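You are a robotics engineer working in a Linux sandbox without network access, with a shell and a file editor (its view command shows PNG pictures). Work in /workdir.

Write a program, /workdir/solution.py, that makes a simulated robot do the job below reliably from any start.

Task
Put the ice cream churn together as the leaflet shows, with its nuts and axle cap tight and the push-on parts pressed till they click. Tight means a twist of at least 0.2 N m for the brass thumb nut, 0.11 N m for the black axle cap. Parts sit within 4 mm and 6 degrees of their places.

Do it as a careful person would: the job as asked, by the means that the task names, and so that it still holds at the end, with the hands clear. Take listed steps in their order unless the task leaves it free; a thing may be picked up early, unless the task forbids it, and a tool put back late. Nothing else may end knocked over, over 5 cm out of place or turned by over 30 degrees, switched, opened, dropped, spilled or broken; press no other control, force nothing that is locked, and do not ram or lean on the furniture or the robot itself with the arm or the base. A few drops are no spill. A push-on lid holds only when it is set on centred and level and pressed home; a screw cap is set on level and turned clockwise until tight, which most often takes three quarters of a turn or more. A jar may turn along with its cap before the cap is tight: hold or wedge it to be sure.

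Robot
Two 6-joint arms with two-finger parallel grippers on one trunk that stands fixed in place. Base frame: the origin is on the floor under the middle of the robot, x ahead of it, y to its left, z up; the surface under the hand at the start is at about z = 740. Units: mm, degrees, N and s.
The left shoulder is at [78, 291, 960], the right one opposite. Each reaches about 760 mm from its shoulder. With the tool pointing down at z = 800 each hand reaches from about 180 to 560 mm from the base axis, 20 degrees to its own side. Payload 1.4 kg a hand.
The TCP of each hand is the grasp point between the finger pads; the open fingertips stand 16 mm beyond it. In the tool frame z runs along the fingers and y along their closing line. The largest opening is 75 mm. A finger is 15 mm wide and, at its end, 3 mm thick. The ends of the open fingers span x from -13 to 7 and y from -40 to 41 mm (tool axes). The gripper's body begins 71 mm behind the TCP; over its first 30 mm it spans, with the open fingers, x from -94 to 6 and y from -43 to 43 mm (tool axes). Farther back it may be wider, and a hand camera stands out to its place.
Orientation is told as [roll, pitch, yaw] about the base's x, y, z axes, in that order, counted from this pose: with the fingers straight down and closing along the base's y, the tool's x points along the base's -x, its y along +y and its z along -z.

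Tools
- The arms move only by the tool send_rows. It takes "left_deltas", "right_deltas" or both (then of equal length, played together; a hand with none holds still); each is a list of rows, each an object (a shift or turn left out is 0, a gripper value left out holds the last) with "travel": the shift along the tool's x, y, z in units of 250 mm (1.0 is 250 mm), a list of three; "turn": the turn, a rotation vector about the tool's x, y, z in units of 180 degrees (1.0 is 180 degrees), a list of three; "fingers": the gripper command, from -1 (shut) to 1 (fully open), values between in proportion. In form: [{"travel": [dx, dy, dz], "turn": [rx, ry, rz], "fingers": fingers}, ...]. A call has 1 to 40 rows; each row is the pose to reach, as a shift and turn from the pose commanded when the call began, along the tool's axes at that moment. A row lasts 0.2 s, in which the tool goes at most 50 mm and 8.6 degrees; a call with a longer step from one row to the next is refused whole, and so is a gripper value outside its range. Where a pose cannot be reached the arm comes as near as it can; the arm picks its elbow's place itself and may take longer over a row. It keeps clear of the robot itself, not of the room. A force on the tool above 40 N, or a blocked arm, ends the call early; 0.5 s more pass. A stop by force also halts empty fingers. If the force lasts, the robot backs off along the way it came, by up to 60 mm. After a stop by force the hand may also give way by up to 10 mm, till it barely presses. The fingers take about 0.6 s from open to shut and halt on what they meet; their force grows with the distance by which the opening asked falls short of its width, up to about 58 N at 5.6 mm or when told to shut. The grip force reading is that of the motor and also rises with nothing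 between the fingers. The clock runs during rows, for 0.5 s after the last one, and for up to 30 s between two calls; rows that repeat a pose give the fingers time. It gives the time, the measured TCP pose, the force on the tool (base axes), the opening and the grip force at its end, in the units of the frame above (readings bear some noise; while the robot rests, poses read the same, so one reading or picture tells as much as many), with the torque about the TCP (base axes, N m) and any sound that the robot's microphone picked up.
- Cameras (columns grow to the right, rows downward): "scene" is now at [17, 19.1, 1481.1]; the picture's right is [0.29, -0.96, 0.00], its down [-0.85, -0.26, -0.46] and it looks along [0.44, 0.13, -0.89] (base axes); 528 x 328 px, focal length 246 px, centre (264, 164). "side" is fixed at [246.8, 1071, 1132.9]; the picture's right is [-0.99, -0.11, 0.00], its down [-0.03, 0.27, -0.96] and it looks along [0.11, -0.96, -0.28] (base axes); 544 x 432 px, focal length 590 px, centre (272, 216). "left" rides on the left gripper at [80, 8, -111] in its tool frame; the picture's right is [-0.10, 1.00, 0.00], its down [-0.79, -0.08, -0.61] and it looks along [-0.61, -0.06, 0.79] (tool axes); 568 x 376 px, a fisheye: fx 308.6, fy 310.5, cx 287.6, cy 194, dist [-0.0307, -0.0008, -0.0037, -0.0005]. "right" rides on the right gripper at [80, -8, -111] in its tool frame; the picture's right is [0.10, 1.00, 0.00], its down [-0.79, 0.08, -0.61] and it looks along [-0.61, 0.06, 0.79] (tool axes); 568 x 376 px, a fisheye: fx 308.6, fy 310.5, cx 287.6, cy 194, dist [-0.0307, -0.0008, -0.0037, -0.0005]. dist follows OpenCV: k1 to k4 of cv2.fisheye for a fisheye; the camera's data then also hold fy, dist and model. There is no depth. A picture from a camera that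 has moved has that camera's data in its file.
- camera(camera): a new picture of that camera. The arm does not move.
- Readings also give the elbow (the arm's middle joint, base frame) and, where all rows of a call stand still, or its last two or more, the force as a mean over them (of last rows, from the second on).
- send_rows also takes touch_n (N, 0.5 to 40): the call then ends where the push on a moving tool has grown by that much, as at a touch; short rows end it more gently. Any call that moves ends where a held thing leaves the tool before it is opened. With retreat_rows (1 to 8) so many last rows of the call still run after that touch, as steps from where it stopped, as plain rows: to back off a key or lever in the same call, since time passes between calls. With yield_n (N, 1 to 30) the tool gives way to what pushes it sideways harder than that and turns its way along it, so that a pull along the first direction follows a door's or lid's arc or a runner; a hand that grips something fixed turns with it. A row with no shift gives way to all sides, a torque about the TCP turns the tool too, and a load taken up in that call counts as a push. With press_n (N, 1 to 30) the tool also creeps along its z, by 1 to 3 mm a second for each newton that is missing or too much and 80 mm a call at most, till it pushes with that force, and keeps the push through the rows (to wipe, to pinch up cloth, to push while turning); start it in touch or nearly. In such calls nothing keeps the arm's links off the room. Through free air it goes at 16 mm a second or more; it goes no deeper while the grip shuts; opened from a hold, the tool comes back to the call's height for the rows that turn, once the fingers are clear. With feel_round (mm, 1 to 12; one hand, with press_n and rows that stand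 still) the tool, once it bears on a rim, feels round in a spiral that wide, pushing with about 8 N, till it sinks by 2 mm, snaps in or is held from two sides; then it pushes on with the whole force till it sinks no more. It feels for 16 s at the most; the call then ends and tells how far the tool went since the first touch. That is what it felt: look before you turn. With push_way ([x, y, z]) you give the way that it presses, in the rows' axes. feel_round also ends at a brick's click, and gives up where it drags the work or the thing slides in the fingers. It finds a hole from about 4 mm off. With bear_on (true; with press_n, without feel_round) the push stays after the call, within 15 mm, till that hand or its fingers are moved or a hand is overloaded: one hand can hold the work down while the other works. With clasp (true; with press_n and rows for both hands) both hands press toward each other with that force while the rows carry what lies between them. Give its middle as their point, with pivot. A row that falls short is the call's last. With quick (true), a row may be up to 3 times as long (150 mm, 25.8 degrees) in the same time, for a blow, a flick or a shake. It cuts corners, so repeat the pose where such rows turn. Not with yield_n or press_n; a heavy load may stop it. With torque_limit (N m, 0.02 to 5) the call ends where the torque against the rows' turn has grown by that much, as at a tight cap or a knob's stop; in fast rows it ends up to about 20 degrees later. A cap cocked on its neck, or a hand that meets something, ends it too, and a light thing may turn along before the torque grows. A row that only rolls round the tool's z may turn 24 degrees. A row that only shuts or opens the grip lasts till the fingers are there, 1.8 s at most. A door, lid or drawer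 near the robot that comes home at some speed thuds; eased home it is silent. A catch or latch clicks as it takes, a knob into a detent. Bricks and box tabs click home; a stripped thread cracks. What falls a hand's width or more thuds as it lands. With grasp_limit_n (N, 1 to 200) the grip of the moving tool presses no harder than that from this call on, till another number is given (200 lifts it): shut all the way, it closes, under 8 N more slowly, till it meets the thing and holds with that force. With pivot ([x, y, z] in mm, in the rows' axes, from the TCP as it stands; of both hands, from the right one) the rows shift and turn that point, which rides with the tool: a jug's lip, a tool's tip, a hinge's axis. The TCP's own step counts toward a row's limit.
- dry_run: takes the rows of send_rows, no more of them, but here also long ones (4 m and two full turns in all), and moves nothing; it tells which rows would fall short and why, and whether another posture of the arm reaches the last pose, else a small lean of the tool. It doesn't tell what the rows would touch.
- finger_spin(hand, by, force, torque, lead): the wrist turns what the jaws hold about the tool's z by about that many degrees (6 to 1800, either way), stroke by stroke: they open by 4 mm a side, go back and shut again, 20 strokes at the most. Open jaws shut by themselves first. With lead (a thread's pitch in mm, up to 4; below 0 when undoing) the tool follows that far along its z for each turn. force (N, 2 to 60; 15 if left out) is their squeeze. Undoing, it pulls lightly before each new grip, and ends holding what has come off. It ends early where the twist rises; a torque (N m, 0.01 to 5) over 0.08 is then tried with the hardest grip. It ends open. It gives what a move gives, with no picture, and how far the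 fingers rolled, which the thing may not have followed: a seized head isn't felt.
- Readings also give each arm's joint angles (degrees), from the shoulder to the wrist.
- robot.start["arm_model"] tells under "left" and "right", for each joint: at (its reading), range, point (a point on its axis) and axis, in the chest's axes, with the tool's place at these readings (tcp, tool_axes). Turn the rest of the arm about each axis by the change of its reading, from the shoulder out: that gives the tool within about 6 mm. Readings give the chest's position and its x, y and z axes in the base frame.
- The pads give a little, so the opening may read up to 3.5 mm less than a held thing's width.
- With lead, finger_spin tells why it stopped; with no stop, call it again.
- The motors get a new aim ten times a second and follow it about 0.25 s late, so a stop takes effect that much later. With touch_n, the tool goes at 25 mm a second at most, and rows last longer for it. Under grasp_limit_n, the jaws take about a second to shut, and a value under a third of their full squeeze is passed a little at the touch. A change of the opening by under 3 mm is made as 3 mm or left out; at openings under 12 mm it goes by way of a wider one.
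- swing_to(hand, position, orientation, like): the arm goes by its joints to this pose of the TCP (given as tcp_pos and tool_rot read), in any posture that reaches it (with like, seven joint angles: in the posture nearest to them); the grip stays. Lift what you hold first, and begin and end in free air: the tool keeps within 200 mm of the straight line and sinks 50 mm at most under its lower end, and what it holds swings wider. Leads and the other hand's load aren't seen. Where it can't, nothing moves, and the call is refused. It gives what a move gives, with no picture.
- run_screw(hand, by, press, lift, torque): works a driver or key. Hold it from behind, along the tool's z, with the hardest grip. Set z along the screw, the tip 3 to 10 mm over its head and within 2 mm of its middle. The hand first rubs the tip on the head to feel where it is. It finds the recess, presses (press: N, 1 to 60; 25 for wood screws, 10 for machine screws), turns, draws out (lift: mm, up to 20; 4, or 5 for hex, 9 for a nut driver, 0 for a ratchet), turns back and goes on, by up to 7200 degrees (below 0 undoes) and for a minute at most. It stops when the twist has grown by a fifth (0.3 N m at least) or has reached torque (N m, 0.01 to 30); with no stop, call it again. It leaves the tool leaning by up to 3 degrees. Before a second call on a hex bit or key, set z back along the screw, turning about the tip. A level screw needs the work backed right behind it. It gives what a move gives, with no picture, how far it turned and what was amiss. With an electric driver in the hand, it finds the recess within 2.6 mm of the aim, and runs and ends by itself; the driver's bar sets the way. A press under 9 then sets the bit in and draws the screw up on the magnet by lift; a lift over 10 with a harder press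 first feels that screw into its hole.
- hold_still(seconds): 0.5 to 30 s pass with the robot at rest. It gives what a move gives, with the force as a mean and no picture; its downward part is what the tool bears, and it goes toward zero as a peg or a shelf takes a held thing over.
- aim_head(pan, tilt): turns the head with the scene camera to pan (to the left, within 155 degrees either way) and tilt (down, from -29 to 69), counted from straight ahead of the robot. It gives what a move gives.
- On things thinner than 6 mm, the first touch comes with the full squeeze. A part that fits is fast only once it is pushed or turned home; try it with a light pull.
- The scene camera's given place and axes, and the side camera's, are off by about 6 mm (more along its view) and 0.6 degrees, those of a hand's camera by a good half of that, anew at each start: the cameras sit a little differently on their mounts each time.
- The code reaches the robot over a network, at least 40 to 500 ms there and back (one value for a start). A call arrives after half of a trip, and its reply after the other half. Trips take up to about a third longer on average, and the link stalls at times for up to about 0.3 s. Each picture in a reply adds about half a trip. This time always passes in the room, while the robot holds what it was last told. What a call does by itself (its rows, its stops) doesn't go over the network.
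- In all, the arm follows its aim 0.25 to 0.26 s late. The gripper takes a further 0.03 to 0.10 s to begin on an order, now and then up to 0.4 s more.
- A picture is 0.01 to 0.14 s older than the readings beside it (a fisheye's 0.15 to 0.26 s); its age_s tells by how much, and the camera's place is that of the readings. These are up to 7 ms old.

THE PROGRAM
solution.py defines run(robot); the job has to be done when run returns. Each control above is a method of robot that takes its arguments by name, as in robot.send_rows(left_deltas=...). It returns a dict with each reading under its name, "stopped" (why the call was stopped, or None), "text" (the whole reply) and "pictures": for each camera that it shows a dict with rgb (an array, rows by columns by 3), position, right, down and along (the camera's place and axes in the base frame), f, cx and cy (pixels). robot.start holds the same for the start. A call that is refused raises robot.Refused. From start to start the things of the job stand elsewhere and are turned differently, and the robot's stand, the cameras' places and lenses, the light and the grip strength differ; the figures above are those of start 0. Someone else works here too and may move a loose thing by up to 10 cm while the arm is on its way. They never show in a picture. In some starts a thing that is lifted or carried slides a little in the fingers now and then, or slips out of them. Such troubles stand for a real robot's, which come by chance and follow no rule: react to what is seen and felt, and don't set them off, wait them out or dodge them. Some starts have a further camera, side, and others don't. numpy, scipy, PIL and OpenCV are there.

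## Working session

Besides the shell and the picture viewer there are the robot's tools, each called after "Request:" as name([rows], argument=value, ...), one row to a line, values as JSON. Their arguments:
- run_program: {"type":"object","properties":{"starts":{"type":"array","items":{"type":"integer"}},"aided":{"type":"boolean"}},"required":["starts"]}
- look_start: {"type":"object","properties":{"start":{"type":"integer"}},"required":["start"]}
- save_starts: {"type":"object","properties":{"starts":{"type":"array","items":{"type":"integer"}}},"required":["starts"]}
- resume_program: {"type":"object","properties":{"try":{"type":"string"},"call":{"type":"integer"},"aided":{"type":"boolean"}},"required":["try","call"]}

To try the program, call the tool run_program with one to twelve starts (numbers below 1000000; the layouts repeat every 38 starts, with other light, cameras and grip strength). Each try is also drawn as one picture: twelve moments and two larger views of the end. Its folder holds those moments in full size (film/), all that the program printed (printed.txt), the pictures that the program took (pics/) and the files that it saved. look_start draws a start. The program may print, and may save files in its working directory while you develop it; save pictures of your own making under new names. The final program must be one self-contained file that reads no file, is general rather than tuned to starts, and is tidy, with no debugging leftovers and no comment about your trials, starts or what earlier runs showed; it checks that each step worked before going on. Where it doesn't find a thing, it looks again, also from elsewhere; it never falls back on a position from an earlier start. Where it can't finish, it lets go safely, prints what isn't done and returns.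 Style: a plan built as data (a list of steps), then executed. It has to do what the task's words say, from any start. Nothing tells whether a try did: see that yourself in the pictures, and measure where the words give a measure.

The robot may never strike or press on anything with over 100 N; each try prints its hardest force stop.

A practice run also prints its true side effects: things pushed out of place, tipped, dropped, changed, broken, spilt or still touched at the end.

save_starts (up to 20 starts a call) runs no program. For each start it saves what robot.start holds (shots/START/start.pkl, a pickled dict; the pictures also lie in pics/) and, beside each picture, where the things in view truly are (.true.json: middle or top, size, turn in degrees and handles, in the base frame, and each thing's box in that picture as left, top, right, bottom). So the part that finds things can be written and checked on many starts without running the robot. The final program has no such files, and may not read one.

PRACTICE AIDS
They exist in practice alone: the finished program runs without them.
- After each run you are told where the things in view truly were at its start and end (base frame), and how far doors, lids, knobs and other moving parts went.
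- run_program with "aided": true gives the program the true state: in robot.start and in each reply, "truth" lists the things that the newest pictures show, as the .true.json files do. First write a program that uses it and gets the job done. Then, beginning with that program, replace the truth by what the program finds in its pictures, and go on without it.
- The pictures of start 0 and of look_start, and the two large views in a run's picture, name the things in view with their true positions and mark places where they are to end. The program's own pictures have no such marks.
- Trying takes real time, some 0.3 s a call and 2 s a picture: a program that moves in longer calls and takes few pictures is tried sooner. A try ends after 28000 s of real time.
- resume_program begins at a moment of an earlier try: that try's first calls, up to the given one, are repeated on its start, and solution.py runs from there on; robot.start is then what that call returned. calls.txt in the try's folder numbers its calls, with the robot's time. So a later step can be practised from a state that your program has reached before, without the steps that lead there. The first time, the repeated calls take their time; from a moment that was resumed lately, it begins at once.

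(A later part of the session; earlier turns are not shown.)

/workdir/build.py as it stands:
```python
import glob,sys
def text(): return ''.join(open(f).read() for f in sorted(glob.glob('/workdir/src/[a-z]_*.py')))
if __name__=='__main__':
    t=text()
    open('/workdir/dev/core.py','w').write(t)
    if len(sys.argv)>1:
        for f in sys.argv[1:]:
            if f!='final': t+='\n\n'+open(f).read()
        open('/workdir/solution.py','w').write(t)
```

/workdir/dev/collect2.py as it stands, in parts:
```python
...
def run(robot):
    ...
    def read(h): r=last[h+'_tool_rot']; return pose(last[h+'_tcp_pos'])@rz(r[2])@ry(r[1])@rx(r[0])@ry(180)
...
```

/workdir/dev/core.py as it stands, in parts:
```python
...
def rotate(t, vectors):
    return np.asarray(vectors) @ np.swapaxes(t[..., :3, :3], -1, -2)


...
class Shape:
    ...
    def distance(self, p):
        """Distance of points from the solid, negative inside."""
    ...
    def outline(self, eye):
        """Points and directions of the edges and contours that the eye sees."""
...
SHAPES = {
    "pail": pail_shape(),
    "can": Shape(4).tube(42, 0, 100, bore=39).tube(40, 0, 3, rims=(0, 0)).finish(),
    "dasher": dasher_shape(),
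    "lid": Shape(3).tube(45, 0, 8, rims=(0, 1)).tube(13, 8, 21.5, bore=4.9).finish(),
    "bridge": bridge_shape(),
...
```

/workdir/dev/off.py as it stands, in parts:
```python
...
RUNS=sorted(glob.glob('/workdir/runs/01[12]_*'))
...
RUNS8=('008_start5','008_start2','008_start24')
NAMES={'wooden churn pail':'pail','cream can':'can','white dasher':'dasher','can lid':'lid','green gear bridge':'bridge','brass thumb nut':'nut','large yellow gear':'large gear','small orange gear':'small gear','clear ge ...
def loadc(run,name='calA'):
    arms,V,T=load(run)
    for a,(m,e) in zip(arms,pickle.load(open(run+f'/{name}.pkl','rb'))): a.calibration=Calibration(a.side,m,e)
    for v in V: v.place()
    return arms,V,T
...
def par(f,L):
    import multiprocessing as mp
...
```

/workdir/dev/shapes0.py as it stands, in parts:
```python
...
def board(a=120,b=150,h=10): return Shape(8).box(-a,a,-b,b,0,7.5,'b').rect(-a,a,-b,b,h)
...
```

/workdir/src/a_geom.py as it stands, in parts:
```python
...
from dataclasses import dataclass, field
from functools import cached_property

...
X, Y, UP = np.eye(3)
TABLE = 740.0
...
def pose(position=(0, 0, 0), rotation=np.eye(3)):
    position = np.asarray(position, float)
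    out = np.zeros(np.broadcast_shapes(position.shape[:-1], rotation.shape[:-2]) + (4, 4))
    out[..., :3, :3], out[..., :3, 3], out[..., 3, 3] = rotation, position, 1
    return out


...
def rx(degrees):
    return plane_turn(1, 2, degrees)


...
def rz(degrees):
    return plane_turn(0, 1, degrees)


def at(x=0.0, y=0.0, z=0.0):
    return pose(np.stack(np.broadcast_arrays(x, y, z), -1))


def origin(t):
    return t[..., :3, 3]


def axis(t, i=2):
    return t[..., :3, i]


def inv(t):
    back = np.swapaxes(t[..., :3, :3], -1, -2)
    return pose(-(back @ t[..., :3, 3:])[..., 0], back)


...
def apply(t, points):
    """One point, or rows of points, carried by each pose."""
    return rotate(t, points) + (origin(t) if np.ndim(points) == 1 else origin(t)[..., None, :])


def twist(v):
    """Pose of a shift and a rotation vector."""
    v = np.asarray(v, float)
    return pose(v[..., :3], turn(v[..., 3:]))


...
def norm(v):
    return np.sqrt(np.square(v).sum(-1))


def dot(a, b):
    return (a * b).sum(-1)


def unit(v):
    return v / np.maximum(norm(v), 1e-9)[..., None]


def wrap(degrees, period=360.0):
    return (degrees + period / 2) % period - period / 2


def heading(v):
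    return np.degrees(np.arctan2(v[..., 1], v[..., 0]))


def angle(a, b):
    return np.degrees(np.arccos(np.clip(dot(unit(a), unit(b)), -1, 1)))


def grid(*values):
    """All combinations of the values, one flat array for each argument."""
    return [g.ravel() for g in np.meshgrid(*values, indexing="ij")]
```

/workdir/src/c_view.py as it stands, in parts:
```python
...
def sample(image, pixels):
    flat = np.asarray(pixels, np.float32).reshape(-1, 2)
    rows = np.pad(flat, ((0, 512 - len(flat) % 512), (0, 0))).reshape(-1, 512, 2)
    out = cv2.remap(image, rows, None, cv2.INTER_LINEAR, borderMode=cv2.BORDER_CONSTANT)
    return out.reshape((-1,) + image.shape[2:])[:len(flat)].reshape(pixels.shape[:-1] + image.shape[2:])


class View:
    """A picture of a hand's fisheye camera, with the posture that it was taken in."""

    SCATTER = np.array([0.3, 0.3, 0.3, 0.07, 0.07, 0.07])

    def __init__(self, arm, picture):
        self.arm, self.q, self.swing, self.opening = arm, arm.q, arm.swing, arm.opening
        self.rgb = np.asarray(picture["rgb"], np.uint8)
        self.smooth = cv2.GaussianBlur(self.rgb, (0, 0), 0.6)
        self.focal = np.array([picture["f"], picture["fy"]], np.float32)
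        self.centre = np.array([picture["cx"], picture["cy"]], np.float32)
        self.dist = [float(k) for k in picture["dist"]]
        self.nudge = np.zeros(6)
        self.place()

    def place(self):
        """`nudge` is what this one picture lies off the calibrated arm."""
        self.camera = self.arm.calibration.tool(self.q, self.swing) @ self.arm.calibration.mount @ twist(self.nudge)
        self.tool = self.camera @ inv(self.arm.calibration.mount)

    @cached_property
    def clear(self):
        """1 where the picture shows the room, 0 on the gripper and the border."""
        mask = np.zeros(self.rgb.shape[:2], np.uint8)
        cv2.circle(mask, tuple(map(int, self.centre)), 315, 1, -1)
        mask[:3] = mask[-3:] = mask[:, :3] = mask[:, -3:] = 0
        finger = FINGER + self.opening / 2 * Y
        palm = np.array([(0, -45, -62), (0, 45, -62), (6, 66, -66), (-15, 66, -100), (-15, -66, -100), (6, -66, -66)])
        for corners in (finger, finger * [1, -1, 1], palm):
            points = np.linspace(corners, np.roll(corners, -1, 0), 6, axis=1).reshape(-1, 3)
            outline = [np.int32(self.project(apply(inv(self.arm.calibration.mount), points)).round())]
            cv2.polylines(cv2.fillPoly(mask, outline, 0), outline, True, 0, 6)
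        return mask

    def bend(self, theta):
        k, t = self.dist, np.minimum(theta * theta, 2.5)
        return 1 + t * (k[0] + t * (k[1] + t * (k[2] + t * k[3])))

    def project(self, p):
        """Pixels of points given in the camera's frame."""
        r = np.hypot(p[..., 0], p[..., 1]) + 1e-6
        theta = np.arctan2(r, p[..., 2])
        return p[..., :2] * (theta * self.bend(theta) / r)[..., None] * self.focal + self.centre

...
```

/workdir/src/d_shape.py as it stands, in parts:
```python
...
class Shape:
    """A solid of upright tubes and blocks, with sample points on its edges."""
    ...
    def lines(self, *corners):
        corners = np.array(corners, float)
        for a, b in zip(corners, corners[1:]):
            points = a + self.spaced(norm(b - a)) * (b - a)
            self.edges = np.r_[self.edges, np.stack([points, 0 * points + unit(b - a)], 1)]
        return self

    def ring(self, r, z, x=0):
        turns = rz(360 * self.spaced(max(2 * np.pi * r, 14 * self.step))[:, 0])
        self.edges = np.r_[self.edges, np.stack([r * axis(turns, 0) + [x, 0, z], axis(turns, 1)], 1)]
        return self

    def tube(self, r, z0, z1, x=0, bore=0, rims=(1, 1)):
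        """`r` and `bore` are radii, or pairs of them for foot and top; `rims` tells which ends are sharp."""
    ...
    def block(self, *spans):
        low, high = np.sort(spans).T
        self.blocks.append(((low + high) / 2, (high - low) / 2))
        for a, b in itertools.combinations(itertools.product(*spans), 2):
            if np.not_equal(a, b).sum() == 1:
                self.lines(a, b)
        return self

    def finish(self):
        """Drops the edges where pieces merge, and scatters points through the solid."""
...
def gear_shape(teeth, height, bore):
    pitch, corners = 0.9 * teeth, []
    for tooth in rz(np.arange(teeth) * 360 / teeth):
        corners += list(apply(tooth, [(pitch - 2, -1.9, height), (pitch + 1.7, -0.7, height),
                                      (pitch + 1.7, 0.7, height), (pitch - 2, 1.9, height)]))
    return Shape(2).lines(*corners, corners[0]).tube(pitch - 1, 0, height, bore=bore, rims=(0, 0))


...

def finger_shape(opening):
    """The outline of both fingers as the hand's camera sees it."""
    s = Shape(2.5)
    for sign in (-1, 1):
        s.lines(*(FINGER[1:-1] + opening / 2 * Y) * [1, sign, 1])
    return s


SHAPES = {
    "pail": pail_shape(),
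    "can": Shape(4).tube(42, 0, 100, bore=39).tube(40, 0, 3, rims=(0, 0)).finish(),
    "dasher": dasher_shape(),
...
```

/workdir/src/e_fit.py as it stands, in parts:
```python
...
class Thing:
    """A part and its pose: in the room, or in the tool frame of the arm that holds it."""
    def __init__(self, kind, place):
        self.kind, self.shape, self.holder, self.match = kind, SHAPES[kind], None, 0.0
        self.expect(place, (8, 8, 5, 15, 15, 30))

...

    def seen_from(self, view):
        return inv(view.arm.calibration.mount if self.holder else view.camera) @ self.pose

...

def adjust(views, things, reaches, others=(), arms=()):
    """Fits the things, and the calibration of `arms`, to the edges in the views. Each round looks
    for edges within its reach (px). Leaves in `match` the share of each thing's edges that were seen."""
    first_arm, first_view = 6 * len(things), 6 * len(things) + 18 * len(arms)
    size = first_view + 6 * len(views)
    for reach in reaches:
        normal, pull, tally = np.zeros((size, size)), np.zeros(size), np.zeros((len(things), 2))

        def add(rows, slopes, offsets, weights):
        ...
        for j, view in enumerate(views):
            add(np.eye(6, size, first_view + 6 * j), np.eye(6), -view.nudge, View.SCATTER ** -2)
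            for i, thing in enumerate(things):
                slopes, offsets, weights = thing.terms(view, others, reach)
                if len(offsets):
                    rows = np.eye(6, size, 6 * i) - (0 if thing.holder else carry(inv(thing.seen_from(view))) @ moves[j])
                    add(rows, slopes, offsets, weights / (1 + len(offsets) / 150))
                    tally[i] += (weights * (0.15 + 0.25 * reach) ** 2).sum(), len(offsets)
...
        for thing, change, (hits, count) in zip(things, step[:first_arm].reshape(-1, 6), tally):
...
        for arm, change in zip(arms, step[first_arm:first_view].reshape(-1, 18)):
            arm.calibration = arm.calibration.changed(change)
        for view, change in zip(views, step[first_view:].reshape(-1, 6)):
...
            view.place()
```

View /workdir/v/a.png

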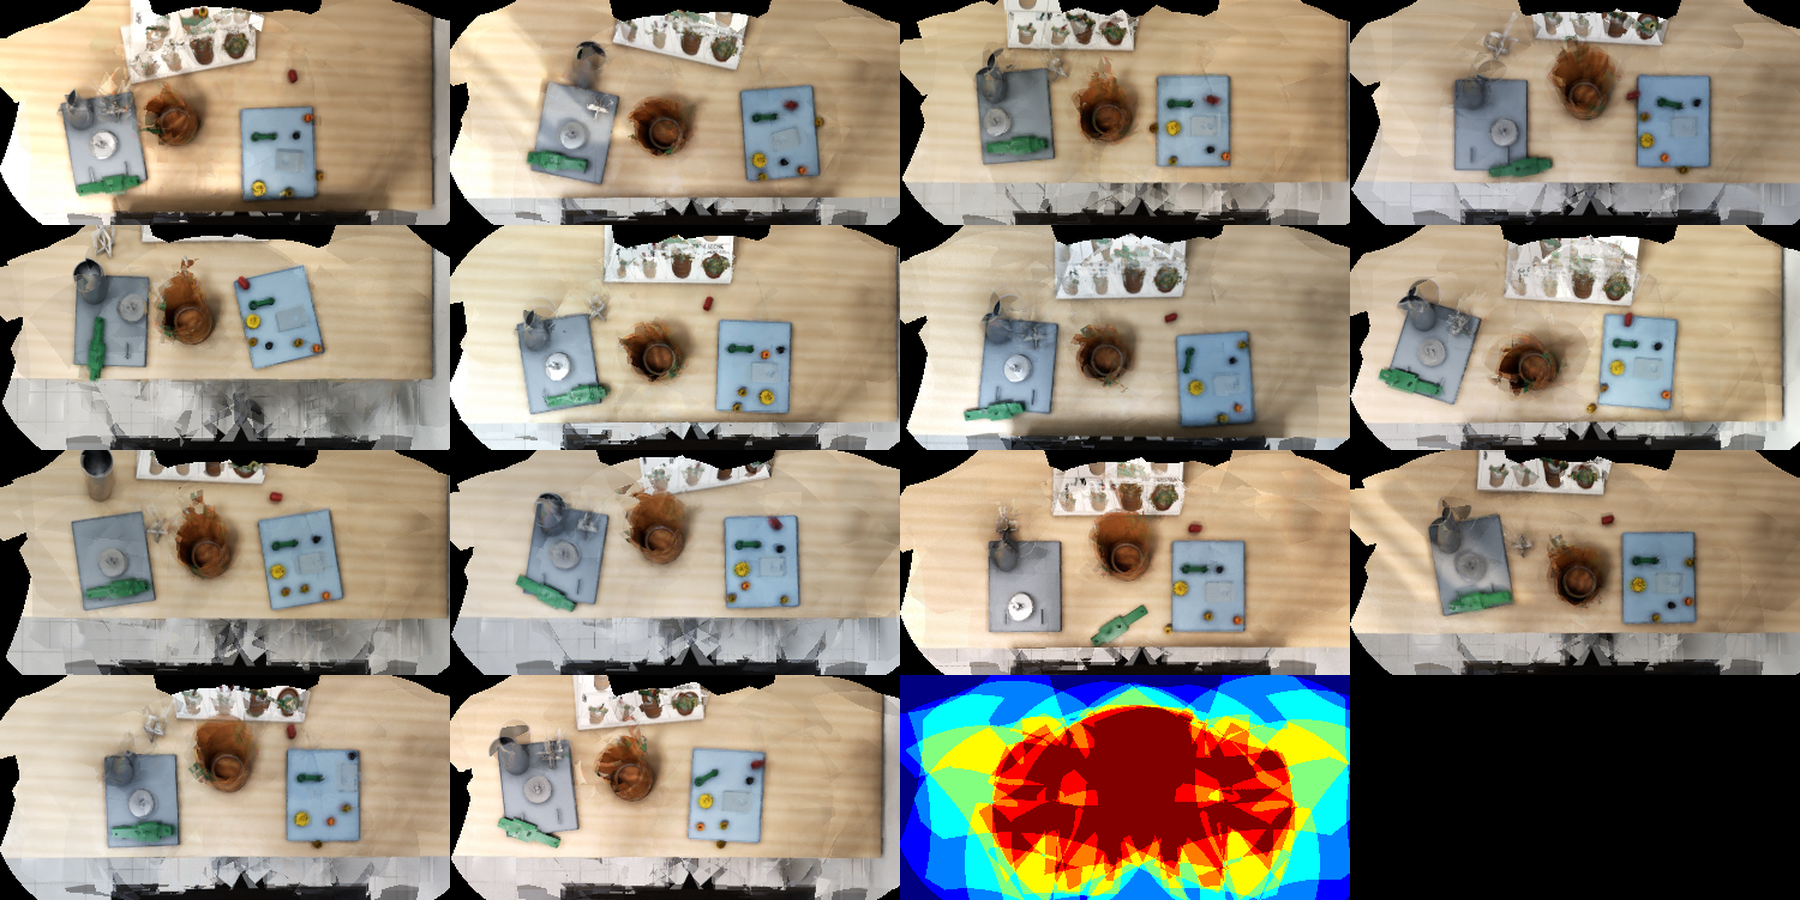

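```bash
cd /workdir && cat > src/f_find.py <<'E'


# ---------------------------------------------------------------- finding things

# Ranges of hue, saturation and lightness, from the logarithms of red / green, blue / green and green.
GREEN = (-185, -125), (0.2, 9), (0, 9)
PALE = (-200, 160), (0, 0.2), (3.5, 9)
WOOD = (-100, -15), (0.06, 9), (0, 9)
PAPER = (-200, 160), (0, 0.11), (4.9, 9)
TINTS = {"pail": ((-62, -28), (0.42, 9), (0, 9)), "can": PALE, "dasher": PALE, "lid": PALE, "bridge": GREEN,
         "large gear": ((-92, -76), (0.5, 9), (0, 9)), "crank": GREEN, "nut": ((-86, -64), (0.5, 9), (0, 9)),
         "small gear": ((-64, -36), (0.65, 9), (0, 9)), "grip": ((-22, 15), (0.45, 9), (0, 9)),
         "cap": ((-200, 160), (0, 0.4), (0, 4.3)), "cover": ((-200, 160), (0, 0.26), (4.4, 9))}
UPRIGHT, LYING, UPSIDE_DOWN = rx([0, 90, 180])


def tinted(rgb, tint):
    red, green, blue = np.moveaxis(np.log(rgb + np.float32(6)), -1, 0)
    hue = (np.degrees(np.arctan2(blue - green, red - green)) + 200) % 360 - 200
    values = hue, np.hypot(red - green, blue - green), green
    return np.all([(low <= value) & (value <= high) for value, (low, high) in zip(values, tint)], 0)


def tint_share(views, points, tint, farthest=600):
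    """For each point, the share of the views that show it in this tint."""
    hits, count = np.zeros((2,) + points.shape[:-1], np.float32)
    for view in views:
        p = apply(np.float32(inv(view.camera)), np.float32(points))
        near = (norm(p) < farthest) & (p[..., 2] > 0.45 * norm(p))
        pixels = view.project(p[near])
        seen = sample(view.clear, pixels)
        hits[near] += seen * tinted(sample(view.smooth, pixels), tint)
        count[near] += seen
    return hits / (count + 0.3)


@cache
def sketch(kind, direction):
    """A few of a part's edges as they show from one direction."""
    shape = SHAPES[kind]
    way = unit(np.array(np.unravel_index(direction, (5, 5, 5))) - 1.97)
    edges = shape.outline(shape.centre + 350 * way)
    return np.float32(edges[:, np.int32(np.arange(64) * 0.618034 % 1 * edges.shape[1])])


def edge_score(views, kind, poses, points, blur):
    """How well the pictures' edges run along those of a part at each of the poses."""
    shape, (hits, count) = SHAPES[kind], np.zeros((2, len(poses)))
    for view in views:
        middle = apply(inv(view.camera), apply(poses, shape.centre))
        near = np.flatnonzero((norm(middle) < 450 + 2 * shape.radius) & (middle[:, 2] > 0.55 * norm(middle)))
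        for some in np.array_split(near, len(near) // 5000 + 1) if len(near) else ():
            placed = np.float32(inv(view.camera) @ poses[some])
            ways = np.int32(np.round(2 * unit(origin(inv(placed)) - shape.centre))) + 2
            keys, which = np.unique(ways @ [25, 5, 1], return_inverse=True)
            edges = np.array([sketch(kind, key)[:, :points] for key in keys])[which]
            pixels = view.project(apply(placed, edges[:, 0]))
            u, v = np.moveaxis(view.project(apply(placed, edges.sum(1))) - pixels, -1, 0)
            straight, slanted, seen = np.moveaxis(sample(view.grain(blur), pixels / 2 - 0.25), -1, 0)
            hits[some] += (((v * v - u * u) * straight - 2 * u * v * slanted) / (u * u + v * v + 1e-6)).sum(1)
            count[some] += seen.sum(1)
    return hits / (count + 1.5 * points)


def best_apart(poses, scores, count, gap):
    """The best poses that differ from each other by the gap (mm, on a 30 mm lever)."""
    marks, scores, chosen = apply(poses, 30 * np.eye(3)).reshape(-1, 9), scores.copy(), []
    for _ in range(count):
        chosen.append(scores.argmax())
        scores[norm(marks - marks[chosen[-1]]) < gap * 1.7] -= 9
    return poses[chosen]


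def resting(kind, place):
    """The nearest pose in which a part lies flat on the table or on a board."""
    rests = rz(np.arange(0, 360, 1.0))[:, None] @ np.array([UPRIGHT, UPSIDE_DOWN])
    flat = rests.reshape(-1, 4, 4)[(rests[..., :3, :3] * place[:3, :3]).sum((-1, -2)).argmax()]
    return pose(origin(place)) @ flat


def search(views, kind, spots, known, rests):
    """Looks for a part above the spots of the table. Returns the likeliest, or None."""
    shape, tint, period = SHAPES[kind], TINTS[kind], PERIODS[kind]
    rng = np.random.default_rng(1)
    poses = []
    for rest in rests:
        rest = rest @ pose(-shape.centre)
        rest = at(z=TABLE + 6 - apply(rest, shape.hull)[:, 2].min()) @ rest
        share = tint_share(views, spots[:, None] + apply(rest, shape.centre + PROBES[kind]), tint).max(1)
        free = np.all([other.distance(spots + apply(rest, shape.centre)) > 10 for other in known], 0)
        yaws = np.arange(0, period if rest[2, 2] ** 2 > 0.5 else 360, 10 if period > 30 or rest[2, 2] ** 2 < 0.5 else 7)
        poses.append((pose(spots[(share > 0.4) & free])[:, None] @ rz(yaws) @ rest).reshape(-1, 4, 4))
    poses = np.concatenate(poses)
    if not len(poses):
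        return None

    def score(poses, points, blur):
        colour = tint_share(views, apply(poses, shape.core[:points // 3]), tint).mean(1)
        return edge_score(views, kind, poses, points, blur) + (0.5 if tint[1][0] or kind == "cap" else 0.1) * colour

    poses = poses[np.argsort(-score(poses, 12, 3))[:2000]]
    poses = best_apart(poses, score(poses, 48, 3), 8, 12)
    for size in (1, 0.8, 0.6, 0.45, 0.3, 0.2):
        tilt = min(12, 400 / shape.radius)
        moves = rng.normal(size=(len(poses), 50, 6)) * [2.5, 2.5, 3, 12 if kind == "bridge" else tilt, tilt, tilt] * size
        moves[:, 0] = 0
        tries = poses[:, None] @ pose(shape.centre) @ twist(moves) @ pose(-shape.centre)
        scores = score(tries.reshape(-1, 4, 4), 64, 3 if size > 0.7 else 1.5).reshape(len(poses), -1)
        elite = np.take_along_axis(moves, np.argsort(-scores)[:, :5, None], 1)
        poses = poses @ pose(shape.centre) @ twist(np.average(elite, 1, [6, 3, 2, 1, 1])) @ pose(-shape.centre)
    found = [Thing(kind, place) for place in best_apart(poses, score(poses, 64, 1.5), 3, 6)]
    for thing in found:
        adjust(views, [thing], (3, 2, 1.5, 1.5), known, steady=True)
        thing.colour = tint_share(views, apply(thing.pose, shape.core[:60]), tint).mean()
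    found.sort(key=lambda thing: -thing.match * (0.2 + thing.colour))
    found[0].rivals = found[1:]
    return found[0]
E
python3 - <<'E'
s=open('/workdir/src/f_find.py').read()
s=s.replace('''UPRIGHT, LYING''','''# By how many degrees each part can be turned about its axis and look the same.
PERIODS = {"pail": 180, "can": 1, "dasher": 90, "lid": 1, "bridge": 360, "large gear": 360 / 26, "crank": 360,
           "nut": 1, "small gear": 360 / 14, "grip": 1, "cap": 1, "cover": 360}
UPRIGHT, LYING''')
s=s.replace("shape.centre + PROBES[kind]","shape.centre + [(0, 0, -5), (7, 0, 0)]")
a=s.index("def resting"); b=s.index("def search"); s=s[:a]+s[b:]
open('/workdir/src/f_find.py','w').write(s)
s=open('/workdir/src/c_view.py').read()
s=s.replace('''    def bend(self''','''    def grain(self, blur):
        """At half size: the doubled direction of the edges around each pixel, and whether it is clear."""
        if blur not in self.grains:
            u, v = (cv2.Sobel(self.smooth, cv2.CV_32F, i, 1 - i, scale=0.125) for i in (1, 0))
            uu, vv, uv = (cv2.transform(a * b, np.ones((1, 3))) * self.clear for a, b in ((u, u), (v, v), (u, v)))
            layers = cv2.merge([(uu - vv) / (uu + vv + 50), 2 * uv / (uu + vv + 50), np.float32(self.clear)])
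            half = cv2.resize(layers, None, fx=0.5, fy=0.5, interpolation=cv2.INTER_AREA)
            self.grains[blur] = cv2.GaussianBlur(half, (0, 0), blur / 2 - 0.3)
        return self.grains[blur]

    def bend(self''').replace("        self.nudge = np.zeros(6)\n","        self.nudge, self.grains = np.zeros(6), {}\n")
open('/workdir/src/c_view.py','w').write(s)
s=open('/workdir/src/e_fit.py').read()
s=s.replace("others=(), arms=()):","others=(), arms=(), steady=False):")
s=s.replace("        step = np.linalg.solve(normal, pull)\n","        step, free = np.zeros(size), first_view if steady else size\n        step[:free] = np.linalg.solve(normal[:free, :free], pull[:free])\n")
s=s.replace('''            view.nudge = view.nudge + change
            view.place()''','''            if not steady:
                view.nudge = view.nudge + change
                view.place()''')
s=s.replace('''    def seen_from''','''    def distance(self, points):
        return self.shape.distance(apply(inv(self.pose), points))

    def seen_from''')
open('/workdir/src/e_fit.py','w').write(s)
s=open('/workdir/src/a_geom.py').read()
s=s.replace("import cached_property","import cache, cached_property")
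s=s.replace('''    return np.sqrt(np.square(v).sum(-1))''','''    return np.sqrt(dot(v, v))''').replace("    return (a * b).sum(-1)",'''    return np.einsum("...i,...i", a, b)''')
open('/workdir/src/a_geom.py','w').write(s)
E
python3 build.py; cd dev; cat >> off.py <<'E'
SIZES={'pail':75,'can':50,'dasher':69.5,'lid':11,'bridge':25,'nut':7.5,'large gear':14,'small gear':5,'cover':9.5,'crank':12.5,'grip':19,'cap':8}
def err(th,T):
    c=apply(th.pose,np.array([28.5*(th.kind=='crank'),0,SIZES[th.kind]])); L=[t for t in T if NAMES.get(t['name'])==th.kind]
    if not L: return np.zeros(5)*np.nan
    t=min(L,key=lambda t:norm(c-t['centre']))
    return np.r_[c-t['centre'],angle(axis(th.pose),UP)-t['tilt'],wrap(heading(axis(th.pose,0))-t['yaw']+90*(th.kind=='crank'),PERIODS[th.kind])*(PERIODS[th.kind]>30)]
E
cat > t16.py <<'E'
from off import *
ORDER=['pail','bridge','large gear','crank','nut','nut','small gear','grip','can','lid','dasher','cap','cover']
def f(run):
    arms,V,T=loadc(run); known=[]; o=run[-2:]; ts=[]
    for k in ORDER:
        t0=time.time(); st=4 if SHAPES[k].radius<40 else 5; x,y=grid(np.arange(150,850,st),np.arange(-650,750,st))
        th=search(V,k,np.c_[x,y,x*0],known,[LYING] if k=='grip' else [UPRIGHT]); ts.append(time.time()-t0)
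        if th is None: o+=f'\n  {k} NONE'; continue
        known.append(th); e=err(th,T)
        if not(norm(e[:3])<5 and abs(e[3:]).max()<6): o+=f'\n  {k} {e} {th.match:.2f} {th.colour:.2f}'
    print(o,'\n',np.array([t.match for t in known]),np.round(ts,1),flush=True)
    pickle.dump([(t.kind,t.pose) for t in known],open(run+'/things.pkl','wb'))
par(f,[RUNS[int(i)-38] for i in sys.argv[1:]] or RUNS)
E
time python3 t16.py 38 39
```

```text
multiprocessing.pool.RemoteTraceback: 
"""
Traceback (most recent call last):
  File "/workdir/dev/t16.py", line 7, in f
    th=search(V,k,np.c_[x,y,x*0],known,[LYING] if k=='grip' else [UPRIGHT]); ts.append(time.time()-t0)
  File "/workdir/dev/core.py", line 748, in search
    scores = score(tries.reshape(-1, 4, 4), 64, 3 if size > 0.7 else 1.5).reshape(len(poses), -1)
             ~~~~~^^^^^^^^^^^^^^^^^^^^^^^^^^^^^^^^^^^^^^^^^^^^^^^^^^^^^^^
  File "/workdir/dev/core.py", line 739, in score
    return edge_score(views, kind, poses, points, blur) + (0.5 if tint[1][0] or kind == "cap" else 0.1) * colour
           ~~~~~~~~~~^^^^^^^^^^^^^^^^^^^^^^^^^^^^^^^^^^
  File "/workdir/dev/core.py", line 703, in edge_score
    edges = np.array([sketch(kind, key)[:, :points] for key in keys])[which]
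                      ~~~~~~^^^^^^^^^^^
  File "/workdir/dev/core.py", line 690, in sketch
    return np.float32(edges[:, np.int32(np.arange(64) * 0.618034 % 1 * edges.shape[1])])
                      ~~~~~^^^^^^^^^^^^^^^^^^^^^^^^^^^^^^^^^^^^^^^^^^^^^^^^^^^^^^^^^^^^
IndexError: index 0 is out of bounds for axis 1 with size 0
"""

The above exception was the direct cause of the following exception:

Traceback (most recent call last):
  File "/workdir/dev/t16.py", line 13, in <module>
    par(f,[RUNS[int(i)-38] for i in sys.argv[1:]] or RUNS)
    ~~~^^^^^^^^^^^^^^^^^^^^^^^^^^^^^^^^^^^^^^^^^^^^^^^^^^^
  File "/workdir/dev/off.py", line 43, in par
    with mp.Pool(2) as p: return p.map(f,L,1)
                                 ~~~~~^^^^^^^
IndexError: index 0 is out of bounds for axis 1 with size 0

real	0m10.728s
user	0m18.738s
sys	0m0.232s
```

```bash
cd /workdir && python3 - <<'E'
s=open('/workdir/src/d_shape.py').read()
s=s.replace('''    return Shape(2).lines(*corners, corners[0]).tube(pitch - 1, 0, height, bore=bore, rims=(0, 0))''','''    s = Shape(2).lines(*corners, corners[0]).tube(pitch - 0.6, 0, height, bore=bore, rims=(0, 0))
    s.walls = s.walls[:0]
    return s.ring(bore, 0)''')
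open('/workdir/src/d_shape.py','w').write(s)
E
python3 build.py; cd dev; time python3 t16.py 2>&1 | tail -80
```

```text
40
  crank [-0.96 -0.83 -0.72 15.82 -0.99] 0.36 0.93
  nut [-0.1  -1.28  0.84 11.55  0.  ] 0.46 0.90
  small gear [ 0.85 -2.13  0.07 13.2  -0.  ] 0.25 0.77
  cap [ 0.96  0.17 -0.5  19.   -0.  ] 0.51 0.93
  cover [   0.89   -0.66   -1.2     1.45 -179.83] 0.35 0.96 
 [0.43 0.39 0.27 0.36 0.46 0.42 0.25 0.48 0.35 0.48 0.33 0.51 0.35] [ 2.2  1.7  1.1  1.5  1.   1.   1.2  1.   1.3  1.2  5.3  1.2 16.9]
46
  nut [-1.11 -0.63 -1.12  6.17 -0.  ] 0.45 0.87
  small gear [206.16 376.01   3.79  39.05  -0.  ] 0.00 0.92
  grip [-11.55  -1.1   11.67 -24.06  -0.  ] 0.00 0.76
  can [  59.46 -161.8    11.3     9.47    0.  ] 0.22 0.72
  cap [-2.53 -0.21 -3.   35.48  0.  ] 0.52 0.92 
 [0.4  0.42 0.22 0.45 0.49 0.45 0.   0.   0.22 0.47 0.34 0.52 0.3 ] [ 2.1  1.4  0.8  1.   0.7  0.7  1.1  0.6  1.4  1.2  6.2  0.7 25. ]
47
  crank [ 0.15 -0.44 -0.91  9.13 -0.59] 0.39 0.90
  small gear [224.74 287.81  -6.14  61.82  -0.  ] 0.00 0.93
  cover [ 286.89  237.44   10.23   34.99 -179.96] 0.45 0.92 
 [0.42 0.46 0.32 0.39 0.49 0.57 0.   0.57 0.29 0.45 0.34 0.66 0.45] [ 2.2  1.3  0.8  1.1  0.7  0.7  0.7  0.8  1.5  1.3  8.4  0.8 28.5]
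50
  small gear [253.02 316.89  -8.54  56.71  -0.  ] 0.00 0.91
  cap [ 3.05  1.85 -2.31 25.19 -0.  ] 0.55 0.83
  cover [  2.85   1.79  -2.68   0.91 179.8 ] 0.30 0.96 
 [0.39 0.48 0.25 0.39 0.46 0.44 0.   0.44 0.45 0.57 0.37 0.55 0.3 ] [ 3.   1.6  0.9  1.   0.7  0.7  0.7  0.7  1.5  1.3  8.   1.  26.2]
multiprocessing.pool.RemoteTraceback: 
"""
Traceback (most recent call last):
  File "/workdir/dev/t16.py", line 7, in f
    th=search(V,k,np.c_[x,y,x*0],known,[LYING] if k=='grip' else [UPRIGHT]); ts.append(time.time()-t0)
  File "/workdir/dev/core.py", line 750, in search
    scores = score(tries.reshape(-1, 4, 4), 64, 3 if size > 0.7 else 1.5).reshape(len(poses), -1)
             ~~~~~^^^^^^^^^^^^^^^^^^^^^^^^^^^^^^^^^^^^^^^^^^^^^^^^^^^^^^^
  File "/workdir/dev/core.py", line 741, in score
    return edge_score(views, kind, poses, points, blur) + (0.5 if tint[1][0] or kind == "cap" else 0.1) * colour
           ~~~~~~~~~~^^^^^^^^^^^^^^^^^^^^^^^^^^^^^^^^^^
  File "/workdir/dev/core.py", line 705, in edge_score
    edges = np.array([sketch(kind, key)[:, :points] for key in keys])[which]
                      ~~~~~~^^^^^^^^^^^
  File "/workdir/dev/core.py", line 692, in sketch
    return np.float32(edges[:, np.int32(np.arange(64) * 0.618034 % 1 * edges.shape[1])])
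                      ~~~~~^^^^^^^^^^^^^^^^^^^^^^^^^^^^^^^^^^^^^^^^^^^^^^^^^^^^^^^^^^^^
IndexError: index 0 is out of bounds for axis 1 with size 0
"""

The above exception was the direct cause of the following exception:

Traceback (most recent call last):
  File "/workdir/dev/t16.py", line 13, in <module>
    par(f,[RUNS[int(i)-38] for i in sys.argv[1:]] or RUNS)
    ~~~^^^^^^^^^^^^^^^^^^^^^^^^^^^^^^^^^^^^^^^^^^^^^^^^^^^
  File "/workdir/dev/off.py", line 43, in par
    with mp.Pool(2) as p: return p.map(f,L,1)
                                 ~~~~~^^^^^^^
IndexError: index 0 is out of bounds for axis 1 with size 0
real	2m29.632s
user	4m20.194s
sys	0m5.420s
```

```bash
cd /workdir && python3 - <<'E'
s=open('/workdir/src/d_shape.py').read()
s=s.replace("    s.walls = s.walls[:0]\n","    s.walls[:, 3] = pitch + 1.5\n")
open('/workdir/src/d_shape.py','w').write(s)
s=open('/workdir/src/c_view.py').read()
a=s.index("    def grain(self"); b=s.index("    def bend(self")
s=s[:a]+'''    @cached_property
    def grain(self):
        """The picture's grain, blurred and at half size."""
        return cv2.resize(cv2.GaussianBlur(grain(self.smooth, self.clear), (0, 0), 1), None, fx=0.5, fy=0.5)

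'''+s[b:]
s=s.replace("self.nudge, self.grains = np.zeros(6), {}","self.nudge = np.zeros(6)")
s=s.replace('''class View:''','''def grain(rgb, clear):
    """For each pixel: cosine and sine of twice the direction of its edge, if any, and whether it is clear."""
    u, v = (cv2.Sobel(rgb, cv2.CV_32F, i, 1 - i, scale=0.125) for i in (1, 0))
    uu, vv, uv = (cv2.transform(a * b, np.ones((1, 3))) * clear for a, b in ((u, u), (v, v), (u, v)))
    return cv2.merge([(vv - uu) / (uu + vv + 50), -2 * uv / (uu + vv + 50), np.float32(clear)])


class View:''')
open('/workdir/src/c_view.py','w').write(s)
s=open('/workdir/src/e_fit.py').read()
s=s.replace("thing.pose, thing.match = thing.pose @ twist(change), hits / (count + 10)","thing.pose, thing.match, thing.sightings = thing.pose @ twist(change), hits / (count + 10), count")
s=s.replace("(8, 8, 5, 15, 15, 30)","(8, 8, 5, 5, 5, 30)")
open('/workdir/src/e_fit.py','w').write(s)
s=open('/workdir/src/f_find.py').read()
s=s.replace("def edge_score(views, kind, poses, points, blur):","def edge_score(views, kind, poses):")
s=s.replace('''        for some in np.array_split(near, len(near) // 5000 + 1) if len(near) else ():
''','''        if len(near):
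''').replace("poses[some]","poses[near]").replace("hits[some]","hits[near]").replace("count[some]","count[near]").replace("sketch(kind, key)[:, :points]","sketch(kind, key)").replace("view.grain(blur)","view.grain")
s=s.replace("((v * v - u * u) * straight - 2 * u * v * slanted)","((u * u - v * v) * straight + 2 * u * v * slanted)").replace("count + 1.5 * points","count + 64")
a=s.index("def search")
s=s[:a]+'''class Chart:
    """What some views show of a patch of the table, as seen from straight above, level by level."""

    CELL, STOREY, MARGIN = 3.0, 8.0, 50

    def __init__(self, views, low, high):
        self.views, self.levels = views, {}
        x, y = np.meshgrid(*[np.arange(a, b, self.CELL, np.float32) for a, b in zip(low[:2], high[:2])])
        self.spots = np.stack([x, y, 0 * x], -1)

    def padded(self, layer):
        return np.pad(cv2.GaussianBlur(layer, (0, 0), 0.7), self.MARGIN)

    def shifted(self, layer, by):
        column, row = np.int32(np.round(by[:2] / self.CELL)) + self.MARGIN
        return layer[row:row + self.spots.shape[0], column:column + self.spots.shape[1]]

    def edges(self, z):
        level = round((z - TABLE - 4) / self.STOREY) * self.STOREY + TABLE + 4
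        if level not in self.levels:
            total = 0
            for view in self.views:
                p = apply(np.float32(inv(view.camera) @ at(z=level)), self.spots)
                pixels = view.project(p)
                clear = sample(view.clear, pixels) * (norm(p) < 600)
                total = total + grain(sample(view.smooth, pixels) // 2, cv2.erode(clear, None))
            self.levels[level] = [self.padded(total[..., i] / (total[..., 2] + 1.5)) for i in (0, 1)]
        return self.levels[level]

    def guesses(self, kind, rest, known):
        """Poses in which a part that rests this way up may well stand."""
        shape = SHAPES[kind]
        rest = rest @ pose(-shape.centre)
        rest = at(z=TABLE + 6 - apply(rest, shape.hull)[:, 2].min()) @ rest
        points, directions = sketch(kind, np.int32(np.round(2 * rest[2, :3]) + 2) @ [25, 5, 1])
        core = apply(rest, shape.core[:24])
        halo = apply(rest, shape.core[:24]) * [1, 1, 0]
        halo = halo + unit(halo) * 0
        colour = self.padded(tint_share(self.views, self.spots + np.median(core[:, 2]) * UP, TINTS[kind])) if TINTS[kind] else None
        poses, scores = [], []
        for spin in rz(np.arange(0, PERIODS[kind] if rest[2, 2] ** 2 > 0.5 else 360, 7.5)):
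            score = 0
            for p, (u, v, _) in zip(apply(spin @ rest, points[:40]), rotate(spin @ rest, directions)):
                straight, slanted = (self.shifted(layer, p) for layer in self.edges(p[2]))
                score = score + straight * np.float32((u * u - v * v) / 40) + slanted * np.float32(u * v / 20)
            if colour is not None:
                for p in apply(spin, core):
                    score = score + self.shifted(colour, p) * np.float32(0.5 / len(core))
                for p in apply(rz(np.arange(0, 360, 30)), (shape.radius + 8) * X):
                    score = score - self.shifted(colour, p) * np.float32(0.5 / 12)
            peaks = (score >= cv2.dilate(score, np.ones((5, 5)))) & (score > 0.3 * score.max())
            poses.append(pose(self.spots[peaks]) @ spin @ rest)
            scores.append(score[peaks])
        poses, scores = np.concatenate(poses), np.concatenate(scores)
        best = np.argsort(-scores)[:3000]
        for other in known:
            best = best[other.distance(apply(poses[best], shape.centre)) > 12]
        return best_apart(poses[best], scores[best], 12, 10) if len(best) else poses[:0]


def search(chart, kind, known, rests):
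    """The likeliest pose of a part on the chart, or None."""
    shape, views, rng = SHAPES[kind], chart.views, np.random.default_rng(1)

    def colour(poses):
        return tint_share(views, apply(poses, shape.core[:20]), TINTS[kind]).mean(-1) if TINTS[kind] else 0.8

    def score(poses):
        return (edge_score(views, kind, poses) + 0.15) * (colour(poses) + 0.2)

    poses = np.concatenate([chart.guesses(kind, rest, known) for rest in rests])
    if not len(poses):
        return None
    tilt = min(10, 300 / shape.radius)
    for size, count in (1, 12), (0.8, 8), (0.6, 6), (0.45, 5), (0.3, 4), (0.2, 4):
        moves = rng.normal(size=(len(poses), 50, 6)) * [1.5, 1.5, 3, 10 if kind == "bridge" else tilt, tilt, tilt] * size
        moves[:, 0] = 0
        tries = poses[:, None] @ pose(shape.centre) @ twist(moves) @ pose(-shape.centre)
        scores = score(tries.reshape(-1, 4, 4)).reshape(len(poses), -1)
        elite = np.take_along_axis(moves, np.argsort(-scores)[:, :5, None], 1)
        poses = poses @ pose(shape.centre) @ twist(np.average(elite, 1, [6, 3, 2, 1, 1])) @ pose(-shape.centre)
        poses = best_apart(poses, scores.max(1), count, 4)
    found = [Thing(kind, place) for place in poses]
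    for thing in found:
        adjust(views, [thing], (3, 2, 1.5), known, steady=True)
        thing.colour = colour(thing.pose)
        thing.match *= (thing.colour + 0.2) * thing.sightings / (thing.sightings + 0.5 * len(shape.edges))
    found.sort(key=lambda thing: -thing.match)
    found[0].rivals = found[1:]
    return found[0]
'''
s=s.replace("        halo = apply(rest, shape.core[:24]) * [1, 1, 0]\n        halo = halo + unit(halo) * 0\n","")
s=s.replace('"can": PALE, "dasher": PALE, "lid": PALE','"can": None, "dasher": None, "lid": None').replace('"cover": ((-200, 160), (0, 0.26), (4.4, 9))','"cover": None').replace("PALE = (-200, 160), (0, 0.2), (3.5, 9)\n","")
s+='''

def find_leaflet(chart):
    """The leaflet shows on the table as a long pale strip with wood before it."""
    pale = tint_share(chart.views, chart.spots + (TABLE + 4) * UP, PAPER, 800)
    x, y, yaw = grid(np.arange(450, 950, 8), np.arange(-300, 500, 8), np.arange(-30, 31, 3))
    marks = [(dx, dy, np.sign(dx)) for dx in (-8, 8, -20, 20) for dy in range(-200, 201, 50)]
    marks += [(10, k * dy, weight) for k in (-1, 1) for dy, weight in ((203, 1), (222, -1), (240, -1))]
    start = x + 1j * y - complex(*chart.spots[0, 0, :2])
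    score = sum(weight * sample(pale, ((start + complex(dx, dy) * 1j ** (yaw / 90)) / chart.CELL)[:, None].view(float))
                for dx, dy, weight in marks)
    best = score.argmax()
    return Thing("leaflet", at(x[best], y[best], TABLE) @ rz(yaw[best]))
'''
open('/workdir/src/f_find.py','w').write(s)
s=open('/workdir/src/d_shape.py').read()
s=s.replace('''def finger_shape''','''def leaflet_shape():
    s = Shape(100)
    for z in range(0, 270, 45):
        s.block((0.36 * z, 193), (-210, 210), (z, z + 45))
    return s.finish()


def finger_shape''').replace('''SHAPES = {
''','''SHAPES = {
    "leaflet": leaflet_shape(),
''')
open('/workdir/src/d_shape.py','w').write(s)
E
python3 build.py; cd dev; cat > t16.py <<'E'
from off import *
ORDER=['pail','bridge','large gear','crank','nut','nut','small gear','grip','lid','can','dasher','cap','cover']
def f(run):
    arms,V,T=loadc(run); o=run[-2:]; ts=[]; t0=time.time()
    known=[find_leaflet(Chart(V,(420,-550),(1000,750)))]; t=[t for t in T if 'leaf' in t['name']][0]; ts.append(time.time()-t0)
    o+=f" leaflet {apply(known[0].pose,[96.5,0,132])-t['centre']} {heading(axis(known[0].pose,0))-90-t['yaw']:.0f}"
    chart=Chart(V,(150,-650),(880,750))
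    for k in ORDER:
        t0=time.time(); th=search(chart,k,known,[LYING] if k=='grip' else [UPRIGHT]); ts.append(time.time()-t0)
        if th is None: o+=f'\n  {k} NONE'; continue
        known.append(th); e=err(th,T)
        if not(norm(e[:3])<5 and abs(e[3])<15 and abs(e[4])<6): o+=f'\n  {k} {e} {th.match:.2f} {th.colour:.2f} '+str([(err(r,T).round().tolist(),float(round(r.match,2))) for r in th.rivals])
    print(o,'\n',np.array([t.match for t in known[1:]]),np.round(ts,1) if run[-2:]=='38' else round(sum(ts)),flush=True)
    pickle.dump([(t.kind,t.pose) for t in known],open(run+'/things.pkl','wb'))
par(f,[RUNS[int(i)-38] for i in sys.argv[1:]] or RUNS)
E
time python3 t16.py 2>&1 | tail -80
```

```text
40 leaflet [ 2.5 -4.  -1. ] 1
  small gear [ 0.07 -8.51 -2.16 62.28 -0.  ] 0.23 0.74 [([0.0, -9.0, -2.0, 62.0, -0.0], 0.23), ([80.0, 460.0, 1.0, 46.0, -0.0], 0.04), ([73.0, 451.0, -4.0, 21.0, 0.0], 0.03)]
  cap [ 0.92  0.14 -0.58 18.15  0.  ] 0.54 0.95 [([1.0, 0.0, -1.0, 18.0, 0.0], 0.54), ([1.0, -0.0, -2.0, 19.0, -0.0], 0.5), ([-187.0, 225.0, -1.0, 5.0, 0.0], 0.14)] 
 [0.4  0.4  0.29 0.4  0.44 0.36 0.23 0.48 0.43 0.32 0.29 0.54 0.32] 12
45 leaflet [ 0.37  0.95 -1.  ] 1
  pail [ 0.39 -1.2  -0.24  0.94 67.3 ] 0.25 0.80 [([1.0, -1.0, -0.0, 0.0, -50.0], 0.24), ([1.0, -1.0, -0.0, 0.0, 19.0], 0.23), ([1.0, 1.0, -0.0, 1.0, -86.0], 0.19)]
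  cap [ 1.89 -0.56 -3.43 25.85 -0.  ] 0.44 0.87 [([2.0, -1.0, -3.0, 26.0, -0.0], 0.44), ([-276.0, 218.0, -2.0, 2.0, 0.0], 0.14), ([163.0, 814.0, 0.0, 25.0, 0.0], 0.0)] 
 [0.25 0.48 0.27 0.39 0.36 0.35 0.3  0.53 0.42 0.38 0.39 0.44 0.25] 12
47 leaflet [-1.69 -2.9  -1.  ] 0 
 [0.37 0.44 0.33 0.51 0.47 0.45 0.31 0.51 0.42 0.25 0.31 0.56 0.36] 12
multiprocessing.pool.RemoteTraceback: 
"""
Traceback (most recent call last):
  File "/workdir/dev/t16.py", line 9, in f
    t0=time.time(); th=search(chart,k,known,[LYING] if k=='grip' else [UPRIGHT]); ts.append(time.time()-t0)
                       ~~~~~~^^^^^^^^^^^^^^^^^^^^^^^^^^^^^^^^^^^^^^^^^^^^^^^^^^^
  File "/workdir/dev/core.py", line 808, in search
    scores = score(tries.reshape(-1, 4, 4)).reshape(len(poses), -1)
             ~~~~~^^^^^^^^^^^^^^^^^^^^^^^^^
  File "/workdir/dev/core.py", line 798, in score
    return (edge_score(views, kind, poses) + 0.15) * (colour(poses) + 0.2)
            ~~~~~~~~~~^^^^^^^^^^^^^^^^^^^^
  File "/workdir/dev/core.py", line 714, in edge_score
    edges = np.array([sketch(kind, key) for key in keys])[which]
                      ~~~~~~^^^^^^^^^^^
  File "/workdir/dev/core.py", line 701, in sketch
    return np.float32(edges[:, np.int32(np.arange(64) * 0.618034 % 1 * edges.shape[1])])
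                      ~~~~~^^^^^^^^^^^^^^^^^^^^^^^^^^^^^^^^^^^^^^^^^^^^^^^^^^^^^^^^^^^^
IndexError: index 0 is out of bounds for axis 1 with size 0
"""

The above exception was the direct cause of the following exception:

Traceback (most recent call last):
  File "/workdir/dev/t16.py", line 15, in <module>
    par(f,[RUNS[int(i)-38] for i in sys.argv[1:]] or RUNS)
    ~~~^^^^^^^^^^^^^^^^^^^^^^^^^^^^^^^^^^^^^^^^^^^^^^^^^^^
  File "/workdir/dev/off.py", line 43, in par
    with mp.Pool(2) as p: return p.map(f,L,1)
                                 ~~~~~^^^^^^^
IndexError: index 0 is out of bounds for axis 1 with size 0
real	1m1.046s
user	1m55.841s
sys	0m0.830s
```

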